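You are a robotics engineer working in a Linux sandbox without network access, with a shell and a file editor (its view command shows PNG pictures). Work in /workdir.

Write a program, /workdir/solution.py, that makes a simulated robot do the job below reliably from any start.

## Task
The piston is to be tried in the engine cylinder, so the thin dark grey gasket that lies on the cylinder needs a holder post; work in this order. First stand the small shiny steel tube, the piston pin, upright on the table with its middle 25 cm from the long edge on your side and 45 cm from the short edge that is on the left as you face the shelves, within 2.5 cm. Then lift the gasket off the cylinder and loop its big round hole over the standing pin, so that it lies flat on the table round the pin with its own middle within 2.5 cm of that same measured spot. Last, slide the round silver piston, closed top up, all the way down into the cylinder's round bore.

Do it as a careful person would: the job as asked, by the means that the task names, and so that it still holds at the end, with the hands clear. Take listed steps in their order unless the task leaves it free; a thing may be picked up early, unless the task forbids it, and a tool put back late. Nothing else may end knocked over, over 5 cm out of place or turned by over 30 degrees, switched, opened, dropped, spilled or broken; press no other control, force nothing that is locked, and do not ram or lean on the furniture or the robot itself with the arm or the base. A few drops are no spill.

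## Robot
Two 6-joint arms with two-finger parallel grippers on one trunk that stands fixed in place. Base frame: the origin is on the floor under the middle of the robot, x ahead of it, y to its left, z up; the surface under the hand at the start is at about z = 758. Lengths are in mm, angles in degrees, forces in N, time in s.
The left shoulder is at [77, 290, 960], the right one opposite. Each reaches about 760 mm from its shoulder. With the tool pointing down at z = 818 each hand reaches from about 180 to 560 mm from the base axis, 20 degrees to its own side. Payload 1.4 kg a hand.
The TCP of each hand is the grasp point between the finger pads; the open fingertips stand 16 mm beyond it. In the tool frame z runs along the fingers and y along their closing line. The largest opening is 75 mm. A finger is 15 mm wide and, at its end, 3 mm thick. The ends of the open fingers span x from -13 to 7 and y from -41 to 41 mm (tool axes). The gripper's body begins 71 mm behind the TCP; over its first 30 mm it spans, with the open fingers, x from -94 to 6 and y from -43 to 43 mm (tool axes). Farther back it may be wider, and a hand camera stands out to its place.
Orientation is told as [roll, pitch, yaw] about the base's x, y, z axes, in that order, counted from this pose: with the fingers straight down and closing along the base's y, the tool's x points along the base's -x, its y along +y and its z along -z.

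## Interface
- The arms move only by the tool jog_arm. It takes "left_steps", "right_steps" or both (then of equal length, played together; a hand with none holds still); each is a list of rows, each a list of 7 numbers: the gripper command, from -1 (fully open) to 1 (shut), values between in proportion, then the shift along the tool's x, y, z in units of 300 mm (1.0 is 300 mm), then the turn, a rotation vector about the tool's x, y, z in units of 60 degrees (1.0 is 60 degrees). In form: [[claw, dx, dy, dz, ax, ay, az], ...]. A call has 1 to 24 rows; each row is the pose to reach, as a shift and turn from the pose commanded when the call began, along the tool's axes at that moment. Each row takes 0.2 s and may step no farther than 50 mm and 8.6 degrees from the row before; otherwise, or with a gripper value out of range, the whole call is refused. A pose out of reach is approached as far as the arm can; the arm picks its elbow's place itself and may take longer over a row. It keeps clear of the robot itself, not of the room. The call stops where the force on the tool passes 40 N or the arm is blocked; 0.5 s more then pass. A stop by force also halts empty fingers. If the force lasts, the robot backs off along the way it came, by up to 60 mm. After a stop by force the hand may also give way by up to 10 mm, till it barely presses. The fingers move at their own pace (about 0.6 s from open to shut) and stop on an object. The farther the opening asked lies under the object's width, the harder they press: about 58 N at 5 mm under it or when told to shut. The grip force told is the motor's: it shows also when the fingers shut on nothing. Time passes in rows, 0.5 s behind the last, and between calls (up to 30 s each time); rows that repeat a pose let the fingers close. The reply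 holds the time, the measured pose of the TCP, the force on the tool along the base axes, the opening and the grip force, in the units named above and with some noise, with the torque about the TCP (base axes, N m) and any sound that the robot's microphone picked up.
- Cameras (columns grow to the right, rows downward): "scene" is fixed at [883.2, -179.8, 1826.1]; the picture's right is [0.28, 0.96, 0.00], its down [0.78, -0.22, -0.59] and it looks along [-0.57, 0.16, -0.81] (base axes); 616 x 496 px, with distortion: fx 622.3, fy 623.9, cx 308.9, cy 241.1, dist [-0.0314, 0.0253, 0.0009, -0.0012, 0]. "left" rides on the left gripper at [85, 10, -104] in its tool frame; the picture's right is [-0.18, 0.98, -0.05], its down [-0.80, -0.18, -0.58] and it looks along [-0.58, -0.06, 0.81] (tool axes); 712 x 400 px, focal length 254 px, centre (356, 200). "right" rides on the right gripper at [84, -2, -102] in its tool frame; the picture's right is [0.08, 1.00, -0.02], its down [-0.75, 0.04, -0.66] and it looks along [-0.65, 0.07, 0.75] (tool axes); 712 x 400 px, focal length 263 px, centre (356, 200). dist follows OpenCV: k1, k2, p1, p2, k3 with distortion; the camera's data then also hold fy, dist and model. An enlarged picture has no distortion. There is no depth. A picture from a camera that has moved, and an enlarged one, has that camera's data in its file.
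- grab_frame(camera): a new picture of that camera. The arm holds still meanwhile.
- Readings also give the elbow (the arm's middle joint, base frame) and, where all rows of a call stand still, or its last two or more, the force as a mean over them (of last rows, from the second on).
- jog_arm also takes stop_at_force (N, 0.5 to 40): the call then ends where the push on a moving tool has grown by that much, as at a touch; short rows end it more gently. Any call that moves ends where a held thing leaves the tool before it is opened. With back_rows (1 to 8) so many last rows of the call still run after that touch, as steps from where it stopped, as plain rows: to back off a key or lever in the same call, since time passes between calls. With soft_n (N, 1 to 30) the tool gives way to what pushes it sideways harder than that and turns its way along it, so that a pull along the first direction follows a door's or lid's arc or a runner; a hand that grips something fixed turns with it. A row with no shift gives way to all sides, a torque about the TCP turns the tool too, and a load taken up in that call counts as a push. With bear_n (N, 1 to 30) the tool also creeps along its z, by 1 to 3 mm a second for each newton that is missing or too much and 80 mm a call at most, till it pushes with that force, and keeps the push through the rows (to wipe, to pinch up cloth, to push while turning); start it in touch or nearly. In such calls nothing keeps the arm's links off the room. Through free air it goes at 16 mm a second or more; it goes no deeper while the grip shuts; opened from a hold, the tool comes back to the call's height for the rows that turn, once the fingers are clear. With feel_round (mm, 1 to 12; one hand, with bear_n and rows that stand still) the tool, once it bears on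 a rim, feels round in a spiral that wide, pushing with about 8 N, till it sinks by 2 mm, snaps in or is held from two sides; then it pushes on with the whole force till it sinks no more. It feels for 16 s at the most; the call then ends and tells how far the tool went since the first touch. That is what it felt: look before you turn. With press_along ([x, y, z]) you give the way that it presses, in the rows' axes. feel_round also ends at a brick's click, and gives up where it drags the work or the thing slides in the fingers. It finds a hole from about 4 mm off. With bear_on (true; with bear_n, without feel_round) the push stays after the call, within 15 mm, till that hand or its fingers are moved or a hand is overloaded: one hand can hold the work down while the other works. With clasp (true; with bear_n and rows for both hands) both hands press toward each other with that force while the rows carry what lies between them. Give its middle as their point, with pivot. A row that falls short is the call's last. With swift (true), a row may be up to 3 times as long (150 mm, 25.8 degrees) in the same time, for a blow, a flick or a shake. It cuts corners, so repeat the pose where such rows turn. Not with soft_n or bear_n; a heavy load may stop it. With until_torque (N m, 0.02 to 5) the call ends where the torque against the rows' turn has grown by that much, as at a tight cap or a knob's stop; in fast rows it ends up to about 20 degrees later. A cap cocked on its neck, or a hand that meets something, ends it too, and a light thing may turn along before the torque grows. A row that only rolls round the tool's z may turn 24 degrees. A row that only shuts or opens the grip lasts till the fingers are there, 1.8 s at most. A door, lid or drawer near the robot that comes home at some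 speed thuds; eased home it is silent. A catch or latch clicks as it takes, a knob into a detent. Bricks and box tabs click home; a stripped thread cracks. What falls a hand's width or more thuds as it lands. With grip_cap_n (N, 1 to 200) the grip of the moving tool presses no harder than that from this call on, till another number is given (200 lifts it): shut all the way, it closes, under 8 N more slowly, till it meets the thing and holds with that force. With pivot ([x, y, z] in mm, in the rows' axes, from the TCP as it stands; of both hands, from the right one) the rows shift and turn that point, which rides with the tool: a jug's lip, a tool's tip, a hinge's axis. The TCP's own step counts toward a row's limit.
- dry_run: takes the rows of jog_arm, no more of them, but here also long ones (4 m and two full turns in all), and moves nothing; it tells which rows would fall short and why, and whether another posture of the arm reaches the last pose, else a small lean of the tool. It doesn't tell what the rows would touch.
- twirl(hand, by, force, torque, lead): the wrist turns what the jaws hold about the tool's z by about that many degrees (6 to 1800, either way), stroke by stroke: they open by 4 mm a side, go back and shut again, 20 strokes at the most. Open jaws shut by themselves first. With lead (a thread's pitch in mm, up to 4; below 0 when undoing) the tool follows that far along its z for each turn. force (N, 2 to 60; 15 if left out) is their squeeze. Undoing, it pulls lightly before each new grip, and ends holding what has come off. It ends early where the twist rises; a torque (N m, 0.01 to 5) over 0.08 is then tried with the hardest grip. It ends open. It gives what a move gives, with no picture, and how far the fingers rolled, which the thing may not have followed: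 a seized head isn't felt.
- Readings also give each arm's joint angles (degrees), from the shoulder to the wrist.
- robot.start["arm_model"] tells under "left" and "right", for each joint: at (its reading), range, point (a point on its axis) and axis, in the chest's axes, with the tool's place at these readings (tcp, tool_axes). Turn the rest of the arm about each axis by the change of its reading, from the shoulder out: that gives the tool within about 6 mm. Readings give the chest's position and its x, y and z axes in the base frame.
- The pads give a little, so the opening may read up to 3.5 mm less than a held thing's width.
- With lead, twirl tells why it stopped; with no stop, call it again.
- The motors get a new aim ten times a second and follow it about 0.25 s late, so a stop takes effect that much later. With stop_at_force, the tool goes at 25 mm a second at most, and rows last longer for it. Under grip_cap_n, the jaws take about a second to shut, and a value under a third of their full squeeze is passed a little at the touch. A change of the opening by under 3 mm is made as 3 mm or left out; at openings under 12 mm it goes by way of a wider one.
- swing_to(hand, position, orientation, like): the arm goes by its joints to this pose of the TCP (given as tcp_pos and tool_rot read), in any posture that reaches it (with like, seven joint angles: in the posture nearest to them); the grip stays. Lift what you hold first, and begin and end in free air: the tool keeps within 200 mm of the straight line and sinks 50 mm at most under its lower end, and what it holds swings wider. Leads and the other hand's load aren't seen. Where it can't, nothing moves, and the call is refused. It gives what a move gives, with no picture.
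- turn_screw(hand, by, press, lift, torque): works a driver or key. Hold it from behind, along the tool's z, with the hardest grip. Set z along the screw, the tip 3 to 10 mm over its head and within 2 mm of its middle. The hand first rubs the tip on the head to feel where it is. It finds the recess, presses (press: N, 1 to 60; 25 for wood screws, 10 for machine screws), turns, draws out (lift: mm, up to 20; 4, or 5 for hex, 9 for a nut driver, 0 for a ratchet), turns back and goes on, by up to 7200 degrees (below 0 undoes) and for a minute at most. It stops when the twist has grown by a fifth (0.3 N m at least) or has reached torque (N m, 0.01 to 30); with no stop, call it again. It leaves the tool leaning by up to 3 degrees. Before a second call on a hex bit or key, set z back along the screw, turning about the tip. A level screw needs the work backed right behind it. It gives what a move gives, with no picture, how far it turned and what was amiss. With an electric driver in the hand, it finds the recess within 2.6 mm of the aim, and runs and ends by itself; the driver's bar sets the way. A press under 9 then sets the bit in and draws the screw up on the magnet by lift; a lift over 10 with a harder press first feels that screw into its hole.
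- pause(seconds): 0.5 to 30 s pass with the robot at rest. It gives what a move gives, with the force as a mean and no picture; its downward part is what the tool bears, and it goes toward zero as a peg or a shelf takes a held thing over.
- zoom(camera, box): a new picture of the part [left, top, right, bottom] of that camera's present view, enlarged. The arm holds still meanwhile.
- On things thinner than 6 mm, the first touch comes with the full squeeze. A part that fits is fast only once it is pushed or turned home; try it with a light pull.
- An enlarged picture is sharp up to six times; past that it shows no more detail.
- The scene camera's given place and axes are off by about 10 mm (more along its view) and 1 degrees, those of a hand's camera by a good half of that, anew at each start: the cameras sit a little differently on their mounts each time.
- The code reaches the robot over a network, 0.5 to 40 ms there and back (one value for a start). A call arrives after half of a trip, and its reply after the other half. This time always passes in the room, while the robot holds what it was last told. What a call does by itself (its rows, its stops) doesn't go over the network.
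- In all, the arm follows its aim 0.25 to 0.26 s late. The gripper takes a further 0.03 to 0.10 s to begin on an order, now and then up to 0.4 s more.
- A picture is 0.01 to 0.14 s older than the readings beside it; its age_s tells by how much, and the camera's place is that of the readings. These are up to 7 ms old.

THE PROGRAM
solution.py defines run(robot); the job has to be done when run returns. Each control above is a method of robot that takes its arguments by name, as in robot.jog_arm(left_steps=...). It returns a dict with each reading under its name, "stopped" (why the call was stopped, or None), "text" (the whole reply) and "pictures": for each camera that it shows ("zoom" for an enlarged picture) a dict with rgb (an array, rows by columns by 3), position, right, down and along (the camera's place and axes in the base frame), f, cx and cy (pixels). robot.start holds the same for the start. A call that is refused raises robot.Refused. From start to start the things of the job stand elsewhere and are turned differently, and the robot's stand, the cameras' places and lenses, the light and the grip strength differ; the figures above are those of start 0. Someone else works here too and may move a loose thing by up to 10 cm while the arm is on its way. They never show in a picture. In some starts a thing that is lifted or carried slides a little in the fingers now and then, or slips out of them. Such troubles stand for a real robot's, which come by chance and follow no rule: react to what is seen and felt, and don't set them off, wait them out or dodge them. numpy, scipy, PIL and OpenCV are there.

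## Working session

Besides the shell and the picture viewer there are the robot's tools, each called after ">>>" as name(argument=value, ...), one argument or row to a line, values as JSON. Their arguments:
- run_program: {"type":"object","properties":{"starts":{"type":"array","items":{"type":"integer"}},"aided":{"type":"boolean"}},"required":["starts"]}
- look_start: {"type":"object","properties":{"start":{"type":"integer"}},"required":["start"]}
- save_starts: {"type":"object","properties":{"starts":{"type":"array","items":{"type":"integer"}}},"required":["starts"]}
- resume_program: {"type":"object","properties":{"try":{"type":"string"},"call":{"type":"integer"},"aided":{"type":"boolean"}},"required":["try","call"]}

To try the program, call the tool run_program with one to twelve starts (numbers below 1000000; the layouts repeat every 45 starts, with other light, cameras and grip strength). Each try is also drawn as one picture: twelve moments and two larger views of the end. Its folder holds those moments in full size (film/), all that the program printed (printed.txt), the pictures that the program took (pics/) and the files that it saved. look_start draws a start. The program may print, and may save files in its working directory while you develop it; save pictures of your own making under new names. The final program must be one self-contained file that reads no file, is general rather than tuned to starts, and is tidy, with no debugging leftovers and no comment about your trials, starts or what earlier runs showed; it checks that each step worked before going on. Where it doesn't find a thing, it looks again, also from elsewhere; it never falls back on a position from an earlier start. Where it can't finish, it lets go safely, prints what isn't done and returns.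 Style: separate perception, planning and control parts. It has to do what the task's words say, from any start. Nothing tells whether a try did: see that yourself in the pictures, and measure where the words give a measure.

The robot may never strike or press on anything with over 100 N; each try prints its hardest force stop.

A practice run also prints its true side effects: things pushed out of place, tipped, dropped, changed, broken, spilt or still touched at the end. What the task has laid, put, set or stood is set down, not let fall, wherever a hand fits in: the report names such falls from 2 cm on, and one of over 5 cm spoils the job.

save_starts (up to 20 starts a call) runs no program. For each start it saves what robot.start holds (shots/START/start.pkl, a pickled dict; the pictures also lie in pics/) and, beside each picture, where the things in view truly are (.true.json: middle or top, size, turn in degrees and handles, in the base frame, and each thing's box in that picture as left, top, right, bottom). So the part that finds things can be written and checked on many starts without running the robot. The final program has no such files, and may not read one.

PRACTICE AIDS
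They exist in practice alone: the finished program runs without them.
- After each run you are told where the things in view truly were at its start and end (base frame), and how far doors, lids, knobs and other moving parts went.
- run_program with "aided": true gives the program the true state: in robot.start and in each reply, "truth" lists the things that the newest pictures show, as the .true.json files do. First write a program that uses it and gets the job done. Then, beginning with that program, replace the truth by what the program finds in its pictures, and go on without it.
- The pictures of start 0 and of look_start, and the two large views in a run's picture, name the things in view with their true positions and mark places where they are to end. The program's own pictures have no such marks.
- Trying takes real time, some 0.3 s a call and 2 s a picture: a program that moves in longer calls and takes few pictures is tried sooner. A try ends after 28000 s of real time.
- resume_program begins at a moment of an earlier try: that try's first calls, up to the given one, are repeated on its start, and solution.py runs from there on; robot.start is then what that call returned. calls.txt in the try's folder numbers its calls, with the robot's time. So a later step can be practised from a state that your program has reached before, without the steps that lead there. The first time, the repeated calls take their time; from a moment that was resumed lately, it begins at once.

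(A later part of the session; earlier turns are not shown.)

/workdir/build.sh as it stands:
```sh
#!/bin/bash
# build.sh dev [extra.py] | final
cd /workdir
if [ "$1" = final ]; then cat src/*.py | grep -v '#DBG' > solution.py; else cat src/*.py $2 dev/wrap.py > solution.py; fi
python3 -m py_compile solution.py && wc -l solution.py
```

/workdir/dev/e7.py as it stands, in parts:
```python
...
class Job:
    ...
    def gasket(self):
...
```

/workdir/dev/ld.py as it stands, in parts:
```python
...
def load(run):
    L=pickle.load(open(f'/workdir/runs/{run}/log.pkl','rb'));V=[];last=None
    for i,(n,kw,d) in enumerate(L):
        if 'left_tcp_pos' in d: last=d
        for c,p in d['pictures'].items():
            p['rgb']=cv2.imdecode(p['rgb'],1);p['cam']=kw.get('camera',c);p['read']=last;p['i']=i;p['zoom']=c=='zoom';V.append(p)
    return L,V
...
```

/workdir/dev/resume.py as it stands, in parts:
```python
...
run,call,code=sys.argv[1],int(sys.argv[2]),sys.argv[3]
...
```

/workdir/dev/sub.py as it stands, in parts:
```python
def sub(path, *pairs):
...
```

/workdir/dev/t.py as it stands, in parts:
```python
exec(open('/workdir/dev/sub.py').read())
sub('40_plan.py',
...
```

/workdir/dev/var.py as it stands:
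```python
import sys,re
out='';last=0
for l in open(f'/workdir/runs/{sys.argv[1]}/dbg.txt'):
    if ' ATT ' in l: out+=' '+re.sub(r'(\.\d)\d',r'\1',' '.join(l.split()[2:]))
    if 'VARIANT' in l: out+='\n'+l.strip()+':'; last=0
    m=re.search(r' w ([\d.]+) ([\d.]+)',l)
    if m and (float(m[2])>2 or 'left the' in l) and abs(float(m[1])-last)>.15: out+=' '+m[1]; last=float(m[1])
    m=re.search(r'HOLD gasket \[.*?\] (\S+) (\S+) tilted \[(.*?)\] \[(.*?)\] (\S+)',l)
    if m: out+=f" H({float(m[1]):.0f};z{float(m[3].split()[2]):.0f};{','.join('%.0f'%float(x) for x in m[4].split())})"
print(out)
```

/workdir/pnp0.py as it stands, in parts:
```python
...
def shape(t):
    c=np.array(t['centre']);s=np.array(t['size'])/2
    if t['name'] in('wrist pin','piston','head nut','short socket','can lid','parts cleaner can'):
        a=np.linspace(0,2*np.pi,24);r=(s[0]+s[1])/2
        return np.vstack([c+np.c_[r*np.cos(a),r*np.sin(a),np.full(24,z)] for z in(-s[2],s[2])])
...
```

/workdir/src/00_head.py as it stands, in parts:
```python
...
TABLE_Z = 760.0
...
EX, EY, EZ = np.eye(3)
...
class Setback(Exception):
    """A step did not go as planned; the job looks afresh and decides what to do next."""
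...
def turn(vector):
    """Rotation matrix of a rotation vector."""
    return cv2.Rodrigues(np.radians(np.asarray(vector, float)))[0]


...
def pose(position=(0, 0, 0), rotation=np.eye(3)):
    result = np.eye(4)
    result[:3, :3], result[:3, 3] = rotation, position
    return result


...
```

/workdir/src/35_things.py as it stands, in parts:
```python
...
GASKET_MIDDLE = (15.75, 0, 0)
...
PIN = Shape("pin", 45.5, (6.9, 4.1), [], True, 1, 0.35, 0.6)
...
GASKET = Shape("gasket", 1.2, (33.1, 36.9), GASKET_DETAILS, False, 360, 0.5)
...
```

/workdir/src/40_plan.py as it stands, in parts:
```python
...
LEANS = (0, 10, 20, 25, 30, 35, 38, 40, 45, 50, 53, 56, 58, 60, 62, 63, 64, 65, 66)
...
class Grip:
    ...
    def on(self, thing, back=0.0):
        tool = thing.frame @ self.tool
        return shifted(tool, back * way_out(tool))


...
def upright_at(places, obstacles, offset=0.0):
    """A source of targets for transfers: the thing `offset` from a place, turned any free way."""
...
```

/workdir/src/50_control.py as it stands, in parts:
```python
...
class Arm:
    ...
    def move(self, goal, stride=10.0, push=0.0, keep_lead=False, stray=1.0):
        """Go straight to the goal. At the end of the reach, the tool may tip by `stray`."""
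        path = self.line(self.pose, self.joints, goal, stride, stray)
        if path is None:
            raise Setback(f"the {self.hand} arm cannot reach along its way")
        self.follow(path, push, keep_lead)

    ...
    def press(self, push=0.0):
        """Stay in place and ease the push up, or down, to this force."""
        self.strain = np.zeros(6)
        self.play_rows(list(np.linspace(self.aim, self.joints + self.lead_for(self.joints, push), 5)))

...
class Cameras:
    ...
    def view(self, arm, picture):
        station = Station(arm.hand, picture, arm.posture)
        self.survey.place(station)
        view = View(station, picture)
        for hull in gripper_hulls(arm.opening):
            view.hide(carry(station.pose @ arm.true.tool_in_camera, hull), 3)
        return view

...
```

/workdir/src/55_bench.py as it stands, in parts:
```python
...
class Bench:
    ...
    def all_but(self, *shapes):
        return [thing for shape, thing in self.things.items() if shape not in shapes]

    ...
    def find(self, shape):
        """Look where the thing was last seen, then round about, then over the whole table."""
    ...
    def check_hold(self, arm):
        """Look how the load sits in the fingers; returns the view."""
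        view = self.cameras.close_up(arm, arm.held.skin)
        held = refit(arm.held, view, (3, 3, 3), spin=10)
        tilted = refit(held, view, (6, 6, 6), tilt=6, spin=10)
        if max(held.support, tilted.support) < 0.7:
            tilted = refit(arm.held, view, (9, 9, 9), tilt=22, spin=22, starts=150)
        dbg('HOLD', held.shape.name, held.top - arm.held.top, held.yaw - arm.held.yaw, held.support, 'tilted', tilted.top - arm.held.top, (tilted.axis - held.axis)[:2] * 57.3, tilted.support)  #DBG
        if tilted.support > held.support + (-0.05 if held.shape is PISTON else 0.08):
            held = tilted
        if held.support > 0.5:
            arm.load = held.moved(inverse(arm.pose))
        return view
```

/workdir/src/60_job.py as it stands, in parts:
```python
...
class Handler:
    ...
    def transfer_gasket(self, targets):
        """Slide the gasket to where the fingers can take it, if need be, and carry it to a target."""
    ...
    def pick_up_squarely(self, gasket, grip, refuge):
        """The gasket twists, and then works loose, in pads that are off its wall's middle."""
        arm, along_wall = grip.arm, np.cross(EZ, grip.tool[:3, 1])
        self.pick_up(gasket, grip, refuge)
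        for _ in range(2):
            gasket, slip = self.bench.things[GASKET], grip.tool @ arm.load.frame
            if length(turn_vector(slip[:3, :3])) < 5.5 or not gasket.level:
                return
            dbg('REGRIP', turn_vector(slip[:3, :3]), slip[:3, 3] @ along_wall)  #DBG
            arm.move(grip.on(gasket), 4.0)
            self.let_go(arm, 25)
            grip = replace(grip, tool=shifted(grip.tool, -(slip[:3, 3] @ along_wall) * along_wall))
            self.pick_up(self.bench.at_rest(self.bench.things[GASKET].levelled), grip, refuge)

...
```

View /workdir/v/a.png

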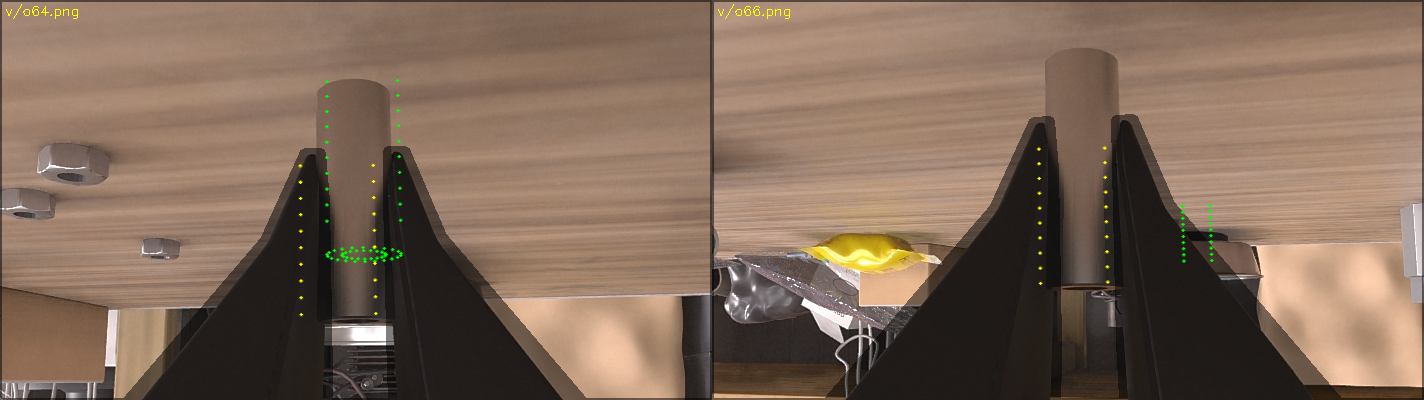

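```bash
cd /workdir; python3 - <<'E'
exec(open('dev/sub.py').read())
sub('src/55_bench.py',('''        """Look how the load sits in the fingers; returns the view."""
''','''        """Feel that the load is there and look how it sits; the fingers hide too much of the pin."""
        if not arm.holds:
            raise Setback(f"the {arm.load.shape.name} has left the fingers")
        if arm.load.shape is PIN:
            return None
'''))
E
cat dev/sub.py; grep -n "def gasket_grips" -A32 src/40_plan.py; grep -n "GASKET\b\|GASKET_\|PAD_END" src/00_head.py src/10_view.py src/35_things.py src/40_plan.py | head -40
```

```text
def sub(path, *pairs):
    path='/workdir/src/'+path
    s=open(path).read()
    for a,b in pairs:
        if isinstance(a,tuple):
            assert s.count(a[0])==1,(path,a,s.count(a[0]))
            i=s.index(a[0]); j=s.index(a[1],i+1) if a[1] else len(s); s=s[:i]+b+s[j:]; continue
        assert s.count(a)==1,(path,a,s.count(a))
        s=s.replace(a,b)
    open(path,'w').write(s)
192:def gasket_grips(arms, gasket, walls=GASKET_WALLS):
193-    """Grips across a wall of the gasket's ring, one finger in the hole and one outside.
194-
195-    The tapering pads have to be centred on the wall. On the table only their very ends hold it,
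196-    so there they have to stand square.
197-    """
198-    leans = [0] if gasket.on_table else LEANS + (-15, -30)
199-    for lean, wall, side, arm in itertools.product(leans, walls, (90, -90), arms):
200-        middle = [np.interp(lean, (-30, 0, 25), axis) for axis in ((-5, -2.3, -0.5), (0, 0, 0), (11, 6.5, 6.5))]
201-        width = gasket.scale * GASKET_WALLS[wall]
202-        tool = tool_at(PAD_END if gasket.on_table else middle,
203-                       (gasket.radius + width / 2 - 0.5) * level(wall), attitude(wall + side, lean))
204-        yield Grip(arm, tool, width, width + 15, 20)
205-
206-
207-def touches(arms, thing, places):
208-    """Poses of the shut fingertips on a thing, upright enough for the rubber pads to touch."""
209-    for place in places:
210-        for arm, lean, rotation in stances(arms, thing):
211-            if lean <= 40:
212-                yield Grip(arm, inverse(thing.frame) @ tool_at(FINGERTIP, place, rotation))
213-
214-
215-def sliding_touches(arms, gasket, way, over):
216-    """Touches on the gasket's ring for sliding it this way, those that stay over a place first."""
217-    places = gasket.at(42 * level(np.array([0, 25, -25, 75, -75, 105, -105, 160, -160])))
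218-    return touches(arms, gasket, sorted(places, key=lambda p: length([p - over, p + way - over]).max())[:3])
219-
220-
221-def overhang(gasket, cylinder, wall):
222-    """The shift that leaves a finger's room between this wall of the gasket and the cylinder."""
223-    outward = level(gasket.yaw + wall)
224-    beyond = ((cylinder.skin - cylinder.top) @ outward).max() + FINGER_ROOM - gasket.radius
src/35_things.py:59:GASKET_DETAILS = [polyline(DECK, 5, closed=True), polyline(SLOT, 5, closed=True, trim=3),
src/35_things.py:61:DECK_DETAILS = [(0.976 * points, tangents) for points, tangents in GASKET_DETAILS]
src/35_things.py:62:GASKET_MIDDLE = (15.75, 0, 0)
src/35_things.py:63:GASKET_WALLS = {180: 17.6, 135: 20.6, -135: 20.6, 90: 17.6, -90: 17.6}  # heading: width
src/35_things.py:72:GASKET = Shape("gasket", 1.2, (33.1, 36.9), GASKET_DETAILS, False, 360, 0.5)
src/40_plan.py:6:PAD_END = np.array([1.0, 0.0, 15.0])
src/40_plan.py:178:        tool = tool_at(PAD_END - inset * EZ, pin.top - depth * pin.axis, rotation)
src/40_plan.py:187:            tool = tool_at(PAD_END, upper.top - (depth - abs(lean) / 20) * upper.axis, rotation)
src/40_plan.py:192:def gasket_grips(arms, gasket, walls=GASKET_WALLS):
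src/40_plan.py:201:        width = gasket.scale * GASKET_WALLS[wall]
src/40_plan.py:202:        tool = tool_at(PAD_END if gasket.on_table else middle,Traceback (most recent call last):
  File "<stdin>", line 2, in <module>
  File "<string>", line 3, in sub
FileNotFoundError: [Errno 2] No such file or directory: '/workdir/src/src/55_bench.py'
```

```bash
cd /workdir; python3 - <<'E'
exec(open('dev/sub.py').read())
sub('55_bench.py',('''        """Look how the load sits in the fingers; returns the view."""
''','''        """Feel that the load is there and look how it sits; the fingers hide too much of the pin."""
        if not arm.holds:
            raise Setback(f"the {arm.load.shape.name} has left the fingers")
        if arm.load.shape is PIN:
            return None
'''))
E
cat > /tmp/code2.txt <<'E'
handler.transfer_gasket(upright_at([np.r_[362,40,TABLE_Z]], bench.all_but(GASKET), -GASKET_MIDDLE[0]))
    bench.find(GASKET)
    VARIANTS=[(F,P,r,0) for F in (4,10,25,60) for P in (4,14) for r in (-1.5,0,1.5)]
    
E
cat > /tmp/mk.sh <<'E'
python3 dev/resume.py 040_start45 98 "$(head -c -1 /tmp/code2.txt; cat /tmp/code.txt)"
E
bash /tmp/mk.sh; tail -32 dev/_res.py | cut -c1-220
```

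```text
2507 solution.py
    bench.handled = {SH[k] for k in S['handled']}; bench.measured = {SH[k] for k in S['sizes']}; handler = job.handler
    un = lambda t: t and Thing(dict(pin=PIN, piston=PISTON, gasket=GASKET, cylinder=CYLINDER)[t[0]], *t[1:])
    bench.things = {t.shape: t for t in map(un, S['things'])}
    for a, d in zip(bench.arms, S['arms']):
        a.true.errors, a.true.tool_in_camera, a.load = d['errors'], d['tic'], un(d['load']); a.__dict__.update(d['d'])
    if False: bench.tour()
    else: bench.cameras.survey.add = bench.cameras.survey.polish = lambda *a, **k: None
    arm = min(bench.arms, key=lambda a: a.position[2])
    handler.transfer_gasket(upright_at([np.r_[362,40,TABLE_Z]], bench.all_but(GASKET), -GASKET_MIDDLE[0]))
    bench.find(GASKET)
    VARIANTS=[(F,P,r,0) for F in (4,10,25,60) for P in (4,14) for r in (-1.5,0,1.5)]
    home = bench.things[GASKET]
    place = np.r_[bench.spot[:2], TABLE_Z]
    _, g0, target = best_transfer('g', transfers(home, gasket_grips(bench.arms, home, [180]), upright_at([place], bench.all_but(GASKET), -11), bench.all_but(GASKET), 70))
    arm = g0.arm
    for F, P, roll, pitch in VARIANTS:
        dbg('VARIANT', F, P, roll, pitch)
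        grip = replace(g0, tool=g0.tool @ pose(PAD_END, turn((roll, pitch, 0))) @ pose(-PAD_END), squeeze=F)
        try:
            try: thing = handler.approach(grip, bench.things[GASKET], 1.2)
            except Setback: thing = handler.approach(grip, bench.find(GASKET), 1.2)
            arm.move(grip.on(thing, -3), 3.0); arm.press(-P * EZ); arm.set_opening(0, F)
            dbg('ATT', turn_vector(g0.on(thing)[:3, :3].T @ arm.pose[:3, :3]), carry(inverse(g0.on(thing)) @ arm.pose, PAD_END) - PAD_END)
            arm.load = thing.moved(inverse(arm.pose)); arm.rise(12, 3.0); bench.check_hold(arm)
            p = arm.pose; c = arm.held.top
            path = [arm.joints]
            for a, h in ((20, 5), (-10, 0), (20, 5), (0, 0)):
                path += arm.line(arm.true.tool(path[-1]), path[-1], pose(c + h * EZ, turn(a * EZ)) @ pose(-c) @ p, 22, 5)
            arm.follow(path); bench.check_hold(arm)
            arm.move(g0.on(home, 12), 6); arm.move(g0.on(home, 1), 5); handler.let_go(arm, 25); bench.note(home)
        except Setback as e:
            dbg('SETBACK', e); arm.load = None; handler.let_go(arm, 25)
```

>>> resume_program(
  try="040_start45",
  call=98,
  aided=true,
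)

```text
start 45: the program ran to its end; ended at 893 s after 439 calls; force stops 0; side effects: none; picture: runs/046_start45/film.png
truly, at the start (base frame, mm): wrist pin middle [491.0, 84.0, 782.0], turned 175.0 degrees; folding table top top [580.0, -342.0, 758.0], turned -92.0 degrees; steel head gasket middle [354.0, -162.0, 825.0], turned -92.0 degrees; piston middle [257.0, -20.0, 776.0], turned -75.0 degrees; cylinder bore top [355.0, -147.0, 758.0], turned -104.0 degrees; engine cylinder middle [354.0, -150.0, 791.0], turned -92.0 degrees; cylinder stud middle [556.0, 451.0, 761.0], turned -89.0 degrees; cylinder stud middle [558.0, 491.0, 761.0], turned -93.0 degrees; cylinder stud middle [563.0, 471.0, 761.0], turned -91.0 degrees; cylinder stud middle [565.0, 511.0, 761.0], turned -95.0 degrees; head nut middle [587.0, 10.0, 762.0], turned 36.0 degrees; head nut middle [630.0, -42.0, 762.0], turned -28.0 degrees; head nut middle [623.0, 18.0, 762.0], turned -30.0 degrees; spark plug middle [663.0, 301.0, 833.0], turned -102.0 degrees
truly, at the end (base frame, mm): wrist pin middle [391.0, 125.0, 782.0], turned 175.0 degrees; folding table top top [580.0, -342.0, 758.0], turned -92.0 degrees; steel head gasket middle [362.0, 46.0, 758.0], turned -21.0 degrees; piston middle [257.0, -20.0, 776.0], turned -75.0 degrees; engine cylinder middle [354.0, -150.0, 791.0], turned -92.0 degrees; head nut middle [587.0, 10.0, 762.0], turned 36.0 degrees; head nut middle [623.0, 18.0, 762.0], turned -30.0 degrees; head nut middle [630.0, -42.0, 762.0], turned -28.0 degrees; head nut middle [677.0, 16.0, 762.0], turned -128.0 degrees; short socket middle [522.0, -466.0, 771.0], turned -119.0 degrees; steel rule middle [519.0, -522.0, 759.0],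 turned 180.0 degrees; can lid middle [615.0, -467.0, 940.0], turned -17.0 degrees; small torque wrench setting grip middle [456.0, -724.0, 774.0], turned to 0.0 degrees (shut 0.0, open 270.0); small ratchet middle [561.0, -565.0, 767.0], turned -163.0 degrees; cylinder head middle [659.0, 285.0, 791.0], turned -102.0 degrees; parts cleaner can middle [615.0, -467.0, 847.0], turned -17.0 degrees
truly, parts that move: small torque wrench setting grip turns from 0 (shut) to 270 (open) degrees: 0 at the start, 0 to 0 on the way, 0 at the end
```

```bash
cd /workdir; python3 dev/var.py 046_start45; grep -c SETBACK runs/046_start45/dbg.txt; grep "SETBACK\|REGRIP" runs/046_start45/dbg.txt | cut -c1-120
```

```text
 18.7 H(-1;z1;-0,-0) H(-1;z-2;2,-2)
31 VARIANT 4 4 -1.5 0: 17.3 [-0.4 0.0 -0.0] [ 1.0 -3.2 0.6] 0.0
43 VARIANT 4 4 0 0: 17.6 [-0.1 -0.3 0.2] [-1.6 0.5 -0.0] H(3;z-4;5,-2) 0.0
57 VARIANT 4 4 1.5 0: 17.6 [ 1.4 -0.3 0.1] [-2.3 -0.2 0.2] 0.0
69 VARIANT 4 14 -1.5 0: 17.6 [-0.0 -0.1 -0.2 ] [ 1.5 -7.1 0.8] 0.0
81 VARIANT 4 14 0 0: 17.6 [-0.0 -0.1 0.1] [-1.9 -0.6 1.0] H(1;z-5;5,-1) 0.0
95 VARIANT 4 14 1.5 0: 17.6 [ 0.2 -0.1 0.3] [-1.4 4.5 0.6] H(0;z-4;5,-1) 0.0
109 VARIANT 10 4 -1.5 0: 17.3 [-0.6 0.0 0.1] [ 0.8 -3.1 0.7 ] H(3;z-4;5,-1) 0.0
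123 VARIANT 10 4 0 0: 13.3 [-0.2 -0.5 -0.2] [-2.7 0.9 0.7 ] 0.0
135 VARIANT 10 4 1.5 0: 17.3 [ 0.8 -0.4 0.0] [-0.4 1.6 0.4] 0.0
163 VARIANT 10 14 -1.5 0: 17.3 [-0.1 -0.6 -0.3] [-0.3 -6.6 1.0] 0.0
176 VARIANT 10 14 0 0: 17.3 [-0.0 -0.6 -0.1] [-1.6 0.7 0.7] 0.0
189 VARIANT 10 14 1.5 0: 17.3 [ 0.2 -0.2 0.3] [-1.1 5.6 0.4] 1.1
201 VARIANT 25 4 -1.5 0: 17.3 [-1.0 0.0 -0.1] [-0.0 -2.8 0.3] H(0;z-1;1,0) H(0;z0;1,0)
217 VARIANT 25 4 0 0: 17.3 [-0.1 -0.3 0.0] [-0.5 0.7 -0.1] 16.9 H(-1;z-0;0,0) H(0;z0;1,0)
233 VARIANT 25 4 1.5 0: 17.3 [ 1.0 -0.3 0.1 ] [-0.9 1.5 -0.4] 0.0
245 VARIANT 25 14 -1.5 0: 16.9 [-0.2 -0.4 -0.3] [-0.6 -5.5 0.9] 0.0
260 VARIANT 25 14 0 0: 13.0 [-0.0 -0.3 -0.1] [-1.6 0.6 1.2] H(-13;z-2;1,-2) 0.0
276 VARIANT 25 14 1.5 0: 17.3 [ 0.0 -0.2 0.1] [-1.0 5.3 1.2] H(0;z-2;1,0) H(0;z-0;1,-0)
309 VARIANT 60 4 -1.5 0: 15.8 [-0.7 -0.3 -0.3] [ 0.3 -3.1 0.7] H(10;z0;1,-0) H(0;z0;1,-0)
326 VARIANT 60 4 0 0: 16.6 [-0.1 -0.1 0.1] [-1.1 0.5 0.0] H(-1;z-0;0,0) H(1;z-3;4,-0)
342 VARIANT 60 4 1.5 0: 13.0 [ 1.0 -0.5 0.1] [-2.5 1.2 0.0] H(-13;z0;1,-0) H(0;z-0;-0,0)
358 VARIANT 60 14 -1.5 0: 16.6 [-0.2 -0.4 -0.1] [-0.2 -7.1 1.2] H(0;z-1;0,0) H(-0;z-1;0,0)
390 VARIANT 60 14 0 0: 13.0 [-0.0 -0.5 0.0] [-1.1 -0.7 0.8] H(22;z-0;0,1) H(0;z-0;0,1)
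407 VARIANT 60 14 1.5 0: 16.6 [ 0.0 -0.4 0.0] [-1.4 5.9 1.2] H(0;z-1;0,1) H(-0;z-1;0,1)
15
40 SETBACK the left arm stopped (stopped in row 6 (left hand): the held thing left the tool; the commanded pose is now t
54 SETBACK the left arm stopped (stopped in row 4 (left hand): the held thing left the tool; the commanded pose is now t
66 SETBACK the left arm stopped (stopped in row 4 (left hand): the held thing left the tool; the commanded pose is now t
78 SETBACK the left arm stopped (stopped in row 4 (left hand): the held thing left the tool; the commanded pose is now t
92 SETBACK the left arm stopped (stopped in row 4 (left hand): the held thing left the tool; the commanded pose is now t
106 SETBACK the left arm stopped (stopped in row 4 (left hand): the held thing left the tool; the commanded pose is now 
120 SETBACK the left arm stopped (stopped in row 4 (left hand): the held thing left the tool; the commanded pose is now 
132 SETBACK the left arm stopped (stopped in row 5 (left hand): the held thing left the tool; the commanded pose is now 
160 SETBACK the left arm stopped (stopped in row 3 (left hand): the held thing left the tool; the commanded pose is now 
173 SETBACK the left arm stopped (stopped in row 5 (left hand): the held thing left the tool; the commanded pose is now 
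186 SETBACK the left arm stopped (stopped in row 5 (left hand): the held thing left the tool; the commanded pose is now 
198 SETBACK the left arm stopped (stopped in row 4 (left hand): the held thing left the tool; the commanded pose is now 
242 SETBACK the left arm stopped (stopped in row 3 (left hand): the held thing left the tool; the commanded pose is now 
257 SETBACK the left arm stopped (stopped in row 4 (left hand): the held thing left the tool; the commanded pose is now 
273 SETBACK the left arm stopped (stopped in row 13 (left hand): the held thing left the tool; the commanded pose is now
```

```bash
cd /workdir; for r in runs/04[1-4]_*; do echo $r; python3 dev/var.py $(basename $r) | cut -c1-170; done
```

```text
runs/041_start45
 18.7 H(-1;z0;-0,1) H(-1;z-2;2,1)
runs/042_start45

0 VARIANT -3 3 25: 18.7 H(-1;z0;-0,-0) H(0;z-0;0,-0) H(-0;z-1;-0,-0)
19 VARIANT -5 5 25: 18.7 16.9 H(-12;z-5;6,-7) H(-1;z-2;-2,0) 0.0
runs/043_start45

0 VARIANT 3 1 25 0: 13.7 H(11;z0;-0,-0) H(0;z-0;0,-0)
17 VARIANT 0 1 25 0: 18.4 H(9;z-0;-0,0) 13.7 H(14;z-4;0,-4)
34 VARIANT -3 1 25 0: 19.4 H(3;z0;-0,-0) H(-0;z0;-0,-0)
50 VARIANT -6 1 25 0: 19.4 H(-0;z1;-0,0) H(-0;z-0;-0,-0)
66 VARIANT -9 1 25 0: 18.4 H(-8;z0;-1,0) 16.6 H(-9;z-6;2,-13) 14.8
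83 VARIANT 3 5 25 0:
95 VARIANT 0 5 25 0: 18.7 H(2;z-0;-0,0) H(-0;z-0;-0,-0)
111 VARIANT -3 5 25 0: 18.7 H(-1;z-1;-0,0) H(-0;z-0;-0,-0)
128 VARIANT -6 5 25 0: 18.4 H(-5;z-0;-1,0) H(-0;z-1;-1,0)
144 VARIANT -9 5 25 0: 17.6 H(-10;z-1;-1,-0) 13.3 H(6;z-6;15,-17)
161 VARIANT 3 9 25 0:
173 VARIANT 0 9 25 0: 18.0 H(1;z-1;-1,-0) H(0;z-1;-1,-0)
190 VARIANT -3 9 25 0: 18.4 H(-3;z-0;-0,-0) 18.0 H(-2;z-2;3,-2)
206 VARIANT -6 9 25 0: 16.9 13.7 H(-2;z-4;0,0) H(-6;z-4;-0,-1)
222 VARIANT -9 9 25 0: 13.3 H(-21;z-0;-0,0) H(-4;z-6;-7,-5)
238 VARIANT 3 1 10 0: 17.6 H(11;z-1;0,0) H(-0;z0;0,0)
255 VARIANT 0 1 10 0: 19.4 H(6;z0;-0,-0) H(0;z0;-0,-0)
271 VARIANT -3 1 10 0: 19.8 H(2;z0;-0,0) H(0;z-0;-0,0)
287 VARIANT -6 1 10 0: 19.1 H(-2;z-0;-0,-0) H(-0;z-0;-0,-0)
303 VARIANT -9 1 10 0: 19.1 H(-5;z-0;-0,-0) 18.7 H(-3;z-2;3,-3)
319 VARIANT 3 5 10 0: 17.3 H(13;z0;-0,0) 15.1 H(3;z-3;0,-3)
337 VARIANT 0 5 10 0: 19.1 H(3;z-1;-0,-0) H(-0;z0;-0,-0)
353 VARIANT -3 5 10 0: 19.1 H(-1;z0;-0,-0) H(0;z0;-0,-0)
369 VARIANT -6 5 10 0: 18.7 H(-5;z0;-0,0) H(-1;z-3;-2,-3)
385 VARIANT -9 5 10 0: 17.3 0.7
408 VARIANT 3 9 10 0: 18.0 H(9;z-0;-0,-0) H(-0;z0;-0,-0)
425 VARIANT 0 9 10 0: 18.0 H(0;z-0;-0,0) H(0;z-1;-0,-0)
442 VARIANT -3 9 10 0: 18.0 H(-1;z-0;-0,1) H(-0;z-2;-0,1)
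458 VARIANT -6 9 10 0: 17.6 H(-8;z-1;-0,-0) 14.8 H(7;z5;19,-2) 14.4 13.7
475 VARIANT -9 9 10 0: 13.7 H(-21;z-0;-0,1) H(-1;z-1;-0,1)
runs/044_start45
 17.3 0.0 17.3 0.0 17.3 0.0 17.3 H(4;z-2;2,0) H(0;z-1;0,0) 63.0
```

```bash
cd /workdir; grep -n "fingers hide too much" src/55_bench.py; grep -n "pinches" src/*.py; sed -n 150,349p src/40_plan.py
```

```text
187:        """Feel that the load is there and look how it sits; the fingers hide too much of the pin."""
src/60_job.py:11:        self.pinches = 0
src/60_job.py:30:            self.pinches += 1
src/60_job.py:31:            roll = turn((-1, 0, 1)[self.pinches % 3] * EX)

    arm: object
    tool: np.ndarray
    width: float = 0.0
    opening: float = 0.0
    squeeze: float = 200.0

    def on(self, thing, back=0.0):
        tool = thing.frame @ self.tool
        return shifted(tool, back * way_out(tool))


def stances(arms, thing):
    """Arms, leans and tool rotations with the closing line square to the thing's axis."""
    arms, way = nearest_first(arms, thing.top), heading(thing.axis)
    if thing.level:
        for (lean, swing), arm in itertools.product(STANCES, arms):
            yield arm, lean, attitude(bearing(arm, thing.top) + swing, lean)
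    else:
        for swing, lean, about, arm in itertools.product(SWINGS[:9], ANY_LEAN, (0, 180), arms):
            yield arm, lean, turn(thing.tilt * level(way + 90)) @ attitude(way + about + swing, lean)


def pin_grips(arms, pin):
    """Grips on the pin. At the end of the reach, only the pads' ends hold its top."""
    for arm, lean, rotation in stances(arms, pin):
        depth = np.interp(lean, (40, 60, 66), (24, 8, 5))
        inset = np.interp(lean, (0, 40, 58, 64), (0, 5, 5, 0))
        tool = tool_at(PAD_END - inset * EZ, pin.top - depth * pin.axis, rotation)
        yield Grip(arm, inverse(pin.frame) @ tool, 2 * pin.radius, 45, 30)


def piston_grips(arms, piston):
    """Grips on the piston's upper end. It swivels least if they are deep and over its tongues."""
    upper = piston.flipped if piston.upside_down else piston
    for depth, over_tongues in ((21, True), (21, False), (12, True), (12, False)):
        for arm, lean, rotation in stances(arms, upper):
            tool = tool_at(PAD_END, upper.top - (depth - abs(lean) / 20) * upper.axis, rotation)
            if (abs(rotation[:, 1] @ piston.along(EX)) > 0.85) == over_tongues:
                yield Grip(arm, inverse(piston.frame) @ tool, 2 * piston.radius, MAX_OPENING)


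def gasket_grips(arms, gasket, walls=GASKET_WALLS):
    """Grips across a wall of the gasket's ring, one finger in the hole and one outside.

    The tapering pads have to be centred on the wall. On the table only their very ends hold it,
    so there they have to stand square.
    """
    leans = [0] if gasket.on_table else LEANS + (-15, -30)
    for lean, wall, side, arm in itertools.product(leans, walls, (90, -90), arms):
        middle = [np.interp(lean, (-30, 0, 25), axis) for axis in ((-5, -2.3, -0.5), (0, 0, 0), (11, 6.5, 6.5))]
        width = gasket.scale * GASKET_WALLS[wall]
        tool = tool_at(PAD_END if gasket.on_table else middle,
                       (gasket.radius + width / 2 - 0.5) * level(wall), attitude(wall + side, lean))
        yield Grip(arm, tool, width, width + 15, 20)


def touches(arms, thing, places):
    """Poses of the shut fingertips on a thing, upright enough for the rubber pads to touch."""
    for place in places:
        for arm, lean, rotation in stances(arms, thing):
            if lean <= 40:
                yield Grip(arm, inverse(thing.frame) @ tool_at(FINGERTIP, place, rotation))


def sliding_touches(arms, gasket, way, over):
    """Touches on the gasket's ring for sliding it this way, those that stay over a place first."""
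    places = gasket.at(42 * level(np.array([0, 25, -25, 75, -75, 105, -105, 160, -160])))
    return touches(arms, gasket, sorted(places, key=lambda p: length([p - over, p + way - over]).max())[:3])


def overhang(gasket, cylinder, wall):
    """The shift that leaves a finger's room between this wall of the gasket and the cylinder."""
    outward = level(gasket.yaw + wall)
    beyond = ((cylinder.skin - cylinder.top) @ outward).max() + FINGER_ROOM - gasket.radius
    return (cylinder.top + beyond * outward - gasket.top) * [1, 1, 0]


def turned(grip, target, pivot, swings=SWINGS):
    """The target turned about an upright through the pivot, the handiest for the arm first."""
    ahead = bearing(grip.arm, pivot) + 90 - heading(grip.on(target)[:3, 1])
    return [target.moved(pose(pivot, turn((ahead + swing) * EZ)) @ pose(-pivot)) for swing in swings]


def upright_at(places, obstacles, offset=0.0):
    """A source of targets for transfers: the thing `offset` from a place, turned any free way."""
    def targets(grip, thing):
        for place in places:
            standing = replace(thing, frame=pose(place + (offset, 0, thing.height)))
            yield from (each for each in turned(grip, standing, place) if stands_free(each, obstacles))

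    return targets


def lying_at(places, obstacles):
    """A source of targets: a barrel on its side, across the arm, which can then right it."""
    def targets(grip, thing):
        _, closing, pointing = grip.on(thing)[:3, :3].T
        roll = min((turn(angle * closing) for angle in range(-120, 121, 3)),
                   key=lambda rotation: rotation[2] @ pointing + 9 * abs(rotation[2] @ thing.axis))
        for place in places:
            lying = replace(thing, frame=tool_at(-thing.height / 2 * EZ, place + thing.radius * EZ,
                                                 roll @ thing.frame[:3, :3]))
            yield from (each for each in turned(grip, lying, place, (85, -85))
                        if stands_free(each, obstacles))

    return targets


def transfers(thing, grips, targets, obstacles, rise=45.0):
    """For each grip that can take the thing: its ease, and the thing, the grip and the best target."""
    for grip in grips:
        balls = hand_balls(grip.opening)

        def putting(target):
            sunk = max(TABLE_Z - fingertips(grip.on(target))[:, 2].min(), 0)
            return ease(grip.arm, grip.on(target, sunk), balls, obstacles, rise - sunk), target

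        taking = ease(grip.arm, grip.on(thing), balls, obstacles, 45.0)
        if taking:
            room, target = easiest(map(putting, targets(grip, thing)))
            yield min(taking, room), (thing, grip, target)


def best_transfer(name, options):
    room, choice = easiest(options)
    if not room:
        raise Setback(f"no arm can move the {name}")
    dbg('PLAN', name, choice[1].arm.hand, 'room', room, 'lean', np.degrees(np.arctan2(-choice[1].tool[2, 0], -choice[1].tool[2, 2])), 'swing', *(wrapped(heading(choice[1].on(t)[:3, 1]) - 90 - bearing(choice[1].arm, t.top)) for t in choice[::2]))  #DBG
    return choice


class Entry:
    """Tool poses and pushes that work a held piston into a bore hardly wider than itself.

    The piston is tilted so that one tongue of its skirt dips into the bore while the other rests
    on the deck. The first leans on the bore's wall, which centres the piston, and twisting to and
    fro keeps it from sticking. It is then rolled upright, and a slight wobble walks it down.
    """

    TILT, SHORT, TWIST = 7.0, 4.5, 4.0
    LEANING, RESTING, BEARING = 1.2, 1.5, 4.0

    def __init__(self, arm, cylinder, aside=0.0):
        self.arm, self.mouth = arm, cylinder.top

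        def room(way):
            joints = reach(arm, self.tool(9, way, self.TILT))
            return -1 if joints is None else arm.linkage.room(joints)

        self.way = max(arm.held.yaw + aside + np.array([0, 180]), key=room)

    @property
    def depth(self):
        return self.mouth[2] - self.arm.held.foot[2]

    @property
    def finger_room(self):
        return fingertips(self.arm.pose)[:, 2].min() - self.mouth[2]

    @property
    def tilt(self):
        return np.degrees(self.arm.held.axis @ level(self.way))

    def resting_depth(self, tilt):
        """How deep the foot's middle is when the corners of the raised tongue are on the deck."""
        return self.arm.load.radius * np.cos(np.radians(TONGUE_ANGLE)) * np.radians(tilt)

    def tool(self, height, way=0.0, tilt=0.0, twist=0.0):
        """The tool pose with the piston's foot this high over the mouth, tilted toward `way`."""
        upright = turn(np.degrees(np.cross(self.arm.held.axis, EZ))) @ self.arm.pose[:3, :3]
        rotation = turn(tilt * level(way + 90)) @ turn(twist * EZ) @ upright
        return tool_at(self.arm.load.foot, self.mouth + height * EZ, rotation)

    def hovering(self, height):
        return shifted(self.tool(height, self.way, self.TILT), -self.SHORT * level(self.way))

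    def dipping(self):
        low = -self.resting_depth(self.TILT)
        return ([(self.hovering(height), 0 * EZ) for height in np.linspace(7, low, 6)]
                + [(self.hovering(low - 1), -self.RESTING * EZ)] * 2)

    def take_touch(self):
        """Correct the mouth's height by where the dipped piston has come to rest."""
        self.mouth = self.mouth + np.clip(self.resting_depth(self.TILT) - self.depth, -4, 4) * EZ

    def rolling(self, final_tilt):
        """Lean on the wall and twist, while the tilt goes from what it is to the final one."""
        push = self.LEANING * level(self.way) - self.RESTING * EZ
        twists = self.TWIST * np.sin(np.radians(45 * np.arange(17)))
        return [(self.tool(-max(self.resting_depth(tilt), 1), self.way, tilt, twist), push)
                for tilt, twist in zip(np.linspace(self.tilt, final_tilt, 17), twists)]

    def wobbling(self, width, downward=1):
        """One round of the wobble, bearing down or, with downward = -1, pulling up."""
        return [(self.tool(-self.depth - downward * angle / 100, self.way + angle, width * (angle < 360)),
                 0.4 * level(self.way + angle) - max(downward, 0) * self.BEARING * EZ)
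                for angle in range(0, 361, 20)]
```

```bash
cd /workdir; python3 - <<'E'
exec(open('dev/sub.py').read())
sub('40_plan.py',('''    so there they have to stand square.
''','''    so there they have to stand square and squeeze hard.
'''),
('''    leans = [0] if gasket.on_table else LEANS + (-15, -30)
''','''    leans, squeeze = ([0], 60) if gasket.on_table else (LEANS + (-15, -30), 20)
'''),
('''        middle = [np.interp(lean, (-30, 0, 25), axis) for axis in ((-5, -2.3, -0.5), (0, 0, 0), (11, 6.5, 6.5))]
''','''        middle = np.array([np.interp(lean, (-30, 0, 25), (-5, -2.3, -0.5)), 0,
                           np.interp(lean, (-30, 0), (11, 6.5))])
'''),
('width, width + 15, 20)','width, width + 15, squeeze)'))
sub('60_job.py',('''        self.pinches = 0
''',''),
('''            self.pinches += 1
            roll = turn((-1, 0, 1)[self.pinches % 3] * EX)
            arm.move(grip.on(thing, -3) @ pose(rotation=roll), 3.0)
            arm.press(-5 * EZ)
''','''            arm.move(grip.on(thing, -3), 3.0)
            arm.press(-7 * EZ)
'''),
('''< 5.5 or not gasket.level:''','''< 5.5 or gasket.on_table or not gasket.level:'''))
E
./build.sh dev; sed -n 1,150p src/40_plan.py
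```

```text
2464 solution.py
# ======================================================================================
# Planning
# ======================================================================================

PLATFORM = (-150, -440, 0), (145, 440, TABLE_Z + 85)
PAD_END = np.array([1.0, 0.0, 15.0])
FINGERTIP = np.array([5.0, 0.0, 16.0])
FINGER_ROOM = 20.0
IN_SIGHT = np.array([20.0, 0.0, 100.0])
LEANS = (0, 10, 20, 25, 30, 35, 38, 40, 45, 50, 53, 56, 58, 60, 62, 63, 64, 65, 66)
ANY_LEAN = (15, 0, 30, -15, 45, -30, -45, 52, 60, -60, -90, -75, 75, 90, -105, -120, -135)
SWINGS = (0, 20, -20, 40, -40, 60, -60, 85, -85, 105, -105)
STANCES = sorted(itertools.product(LEANS, SWINGS), key=lambda pair: pair[0] + abs(pair[1]))
EASY_ELBOW = 50.0
TOUR = {"left": [(330, 250, 980, 0, 0, 0), (400, 400, 1000, 35, 5, 0), (380, 420, 980, 85, 0, 0),
                 (400, 230, 960, 55, 5, -15), (330, 120, 920, -30, -10, 0),
                 (360, 40, 940, -80, 5, 0), (450, 80, 930, -10, 10, -15),
                 (600, 100, 940, -25, 40, 0), (560, 250, 930, 10, 25, 0)],
        "right": [(330, -180, 980, 0, 0, 0), (330, -80, 920, -15, -8, 0), (400, -20, 940, 20, 5, 15),
                  (380, -100, 970, 85, 0, 0), (450, -70, 940, 70, 15, -10),
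                  (580, -80, 940, 25, 35, 0), (500, -180, 930, 5, 15, -10)]}
OUTSTRETCHED = np.array([(14, 62, 25, 72, 88, -35), (28, 60, 24, 84, 92, 30)], float)


def tool_at(tool_point, place, rotation):
    """The tool pose with this rotation that has a point of the tool at a place."""
    return pose(place - rotation @ tool_point, rotation)


def way_out(tool):
    """The most upward direction in which open fingers slide off what is between them."""
    return unit(EZ - tool[2, 1] * tool[:3, 1])


def fingertips(tool, opening=0.0):
    return carry(tool, np.vstack(gripper_hulls(opening)[:2]))


def hand_balls(opening, load=None):
    """Balls (x, y, z, radius) in the tool frame that enclose the hand and what it holds."""
    pairs = np.array([pair for hull in gripper_hulls(opening)
                      for pair in itertools.combinations(hull, 2)])
    points = np.unique(np.vstack(np.linspace(pairs[:, 0], pairs[:, 1], 4)).round(1), axis=0)
    points = np.vstack([points, load.skin]) if load else points
    stalk = np.linspace((70, 0, -124, 9), (-44, 0, -160, 9), 8)
    camera = list(itertools.product((70, 90), (-8, 8), [-124], [15]))
    wrist = [(-44, 0, -140, 45), (-44, 0, -210, 55), (-115, 0, -190, 45)]
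    return np.vstack([np.c_[points, np.zeros(len(points))], stalk, camera, wrist])


def clearance(tool, balls, obstacles, table=True):
    """The least gap between the hand's balls and the obstacles, the platform and the table."""
    centres = carry(tool, balls[:, :3])
    gaps = [thing.distance(centres) for thing in obstacles] + [box_distance(centres, *PLATFORM)]
    return (np.min(gaps + [centres[:, 2] - TABLE_Z] * table, 0) - balls[:, 3]).min()


def stands_free(thing, obstacles):
    return all(other.distance(thing.skin).min() > 5 for other in obstacles)


def bearing(arm, place):
    return heading(place - arm.linkage.points[0])


def reach(arm, tool):
    """Joint angles for a tool pose, with room to spare in every joint, or None."""
    return arm.true.solve(tool, arm.linkage.home)


def nearest_first(arms, place):
    return sorted(arms, key=lambda arm: length((place - arm.linkage.points[0])[:2]))


def ease(arm, tool, balls, obstacles, rise):
    """From 0 (impossible) to 1, how much room the hand and its joints have as it comes down.

    The fingertips may touch the table, the cylinder and the gasket, but nothing that topples.
    """
    toppling = [thing for thing in obstacles if thing.shape.barrel]
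    if clearance(tool, balls, toppling, table=False) < 7 or clearance(tool, balls, obstacles) < -1:
        return 0.0
    room = min(1.0, (clearance(tool, balls[balls[:, 2] < -20], obstacles) + 7) / 17)
    for back in (rise, 0):
        joints = reach(arm, shifted(tool, back * way_out(tool))) if room > 0.4 else None
        if joints is None:
            return 0.0
        room = min(room, joints[2] / EASY_ELBOW, 0.5 + arm.linkage.room(joints) / 16)
    return room


def easiest(options):
    """Of pairs of ease and choice, the first that is quite easy, or else the easiest."""
    best = 0.0, None
    for option in options:
        best = max(best, option, key=lambda pair: pair[0])
        if best[0] >= 1:
            break
    return best


def tour_poses(arm, aside):
    """Tool poses from which to survey the table, the last ones with the arm outstretched."""
    for *place, yaw, lean, side in TOUR[arm.hand]:
        outward = level(bearing(arm, place + aside) - 90)
        for tip in range(0, 32, 4):
            goal = pose(place + aside, turn(tip * outward) @ attitude(yaw, lean, side))
            if reach(arm, goal) is not None:
                yield goal
                break
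    yield from map(arm.true.tool, OUTSTRETCHED)


def viewpoint(arms, place, obstacles, swing):
    """An arm and a tool pose from which its camera sees a place from close by."""
    for back, arm, lean, share in itertools.product((0, 40, 90, 160), nearest_first(arms, place),
                                                    range(0, 51, 10), (1.0, 0.5)):
        yaw = bearing(arm, place) + share * swing
        tool = tool_at(IN_SIGHT, place - back * level(yaw) + back / 2 * EZ, attitude(yaw, lean))
        if (clearance(tool, hand_balls(arm.opening), obstacles) > 25
                and reach(arm, tool) is not None):
            return arm, tool
    raise Setback("no hand gets near enough to look")


def route(arm, goal, obstacles, gap=15.0, stride=22.0):
    """Joint angles that lead up, across and down to the goal, no higher than need be."""
    start, balls, joints = arm.pose, hand_balls(arm.opening, arm.load), reach(arm, goal)
    if joints is None:
        raise Setback(f"the {arm.hand} arm cannot reach there")
    for z in min(start[2, 3], goal[2, 3]) + np.arange(0, 260, 20):
        first, last = (shifted(end, max(z - end[2, 3], 0) * EZ) for end in (start, goal))
        if min(clearance(end, balls, obstacles) for end in (first, last)) < gap:
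            continue
        up = arm.line(start, arm.joints, first, stride, stray=25)
        down = arm.line(goal, joints, last, stride, stray=25)
        if up and down:
            count = int(np.abs(down[-1] - up[-1]).max() * 8 / stride) + 2
            for across in (arm.line(first, up[-1], last, stride, stray=25),
                           list(np.linspace(up[-1], down[-1], count))):
                if across and all(clearance(arm.true.tool(passing), balls, obstacles) > gap - 1
                                  for passing in across):
                    return up + across + down[-2::-1] + [joints]
    raise Setback(f"the {arm.hand} arm finds no free way")


@dataclass
class Grip:
    """A way to hold a thing: the tool's pose in the thing's frame, and the width it closes on."""
```

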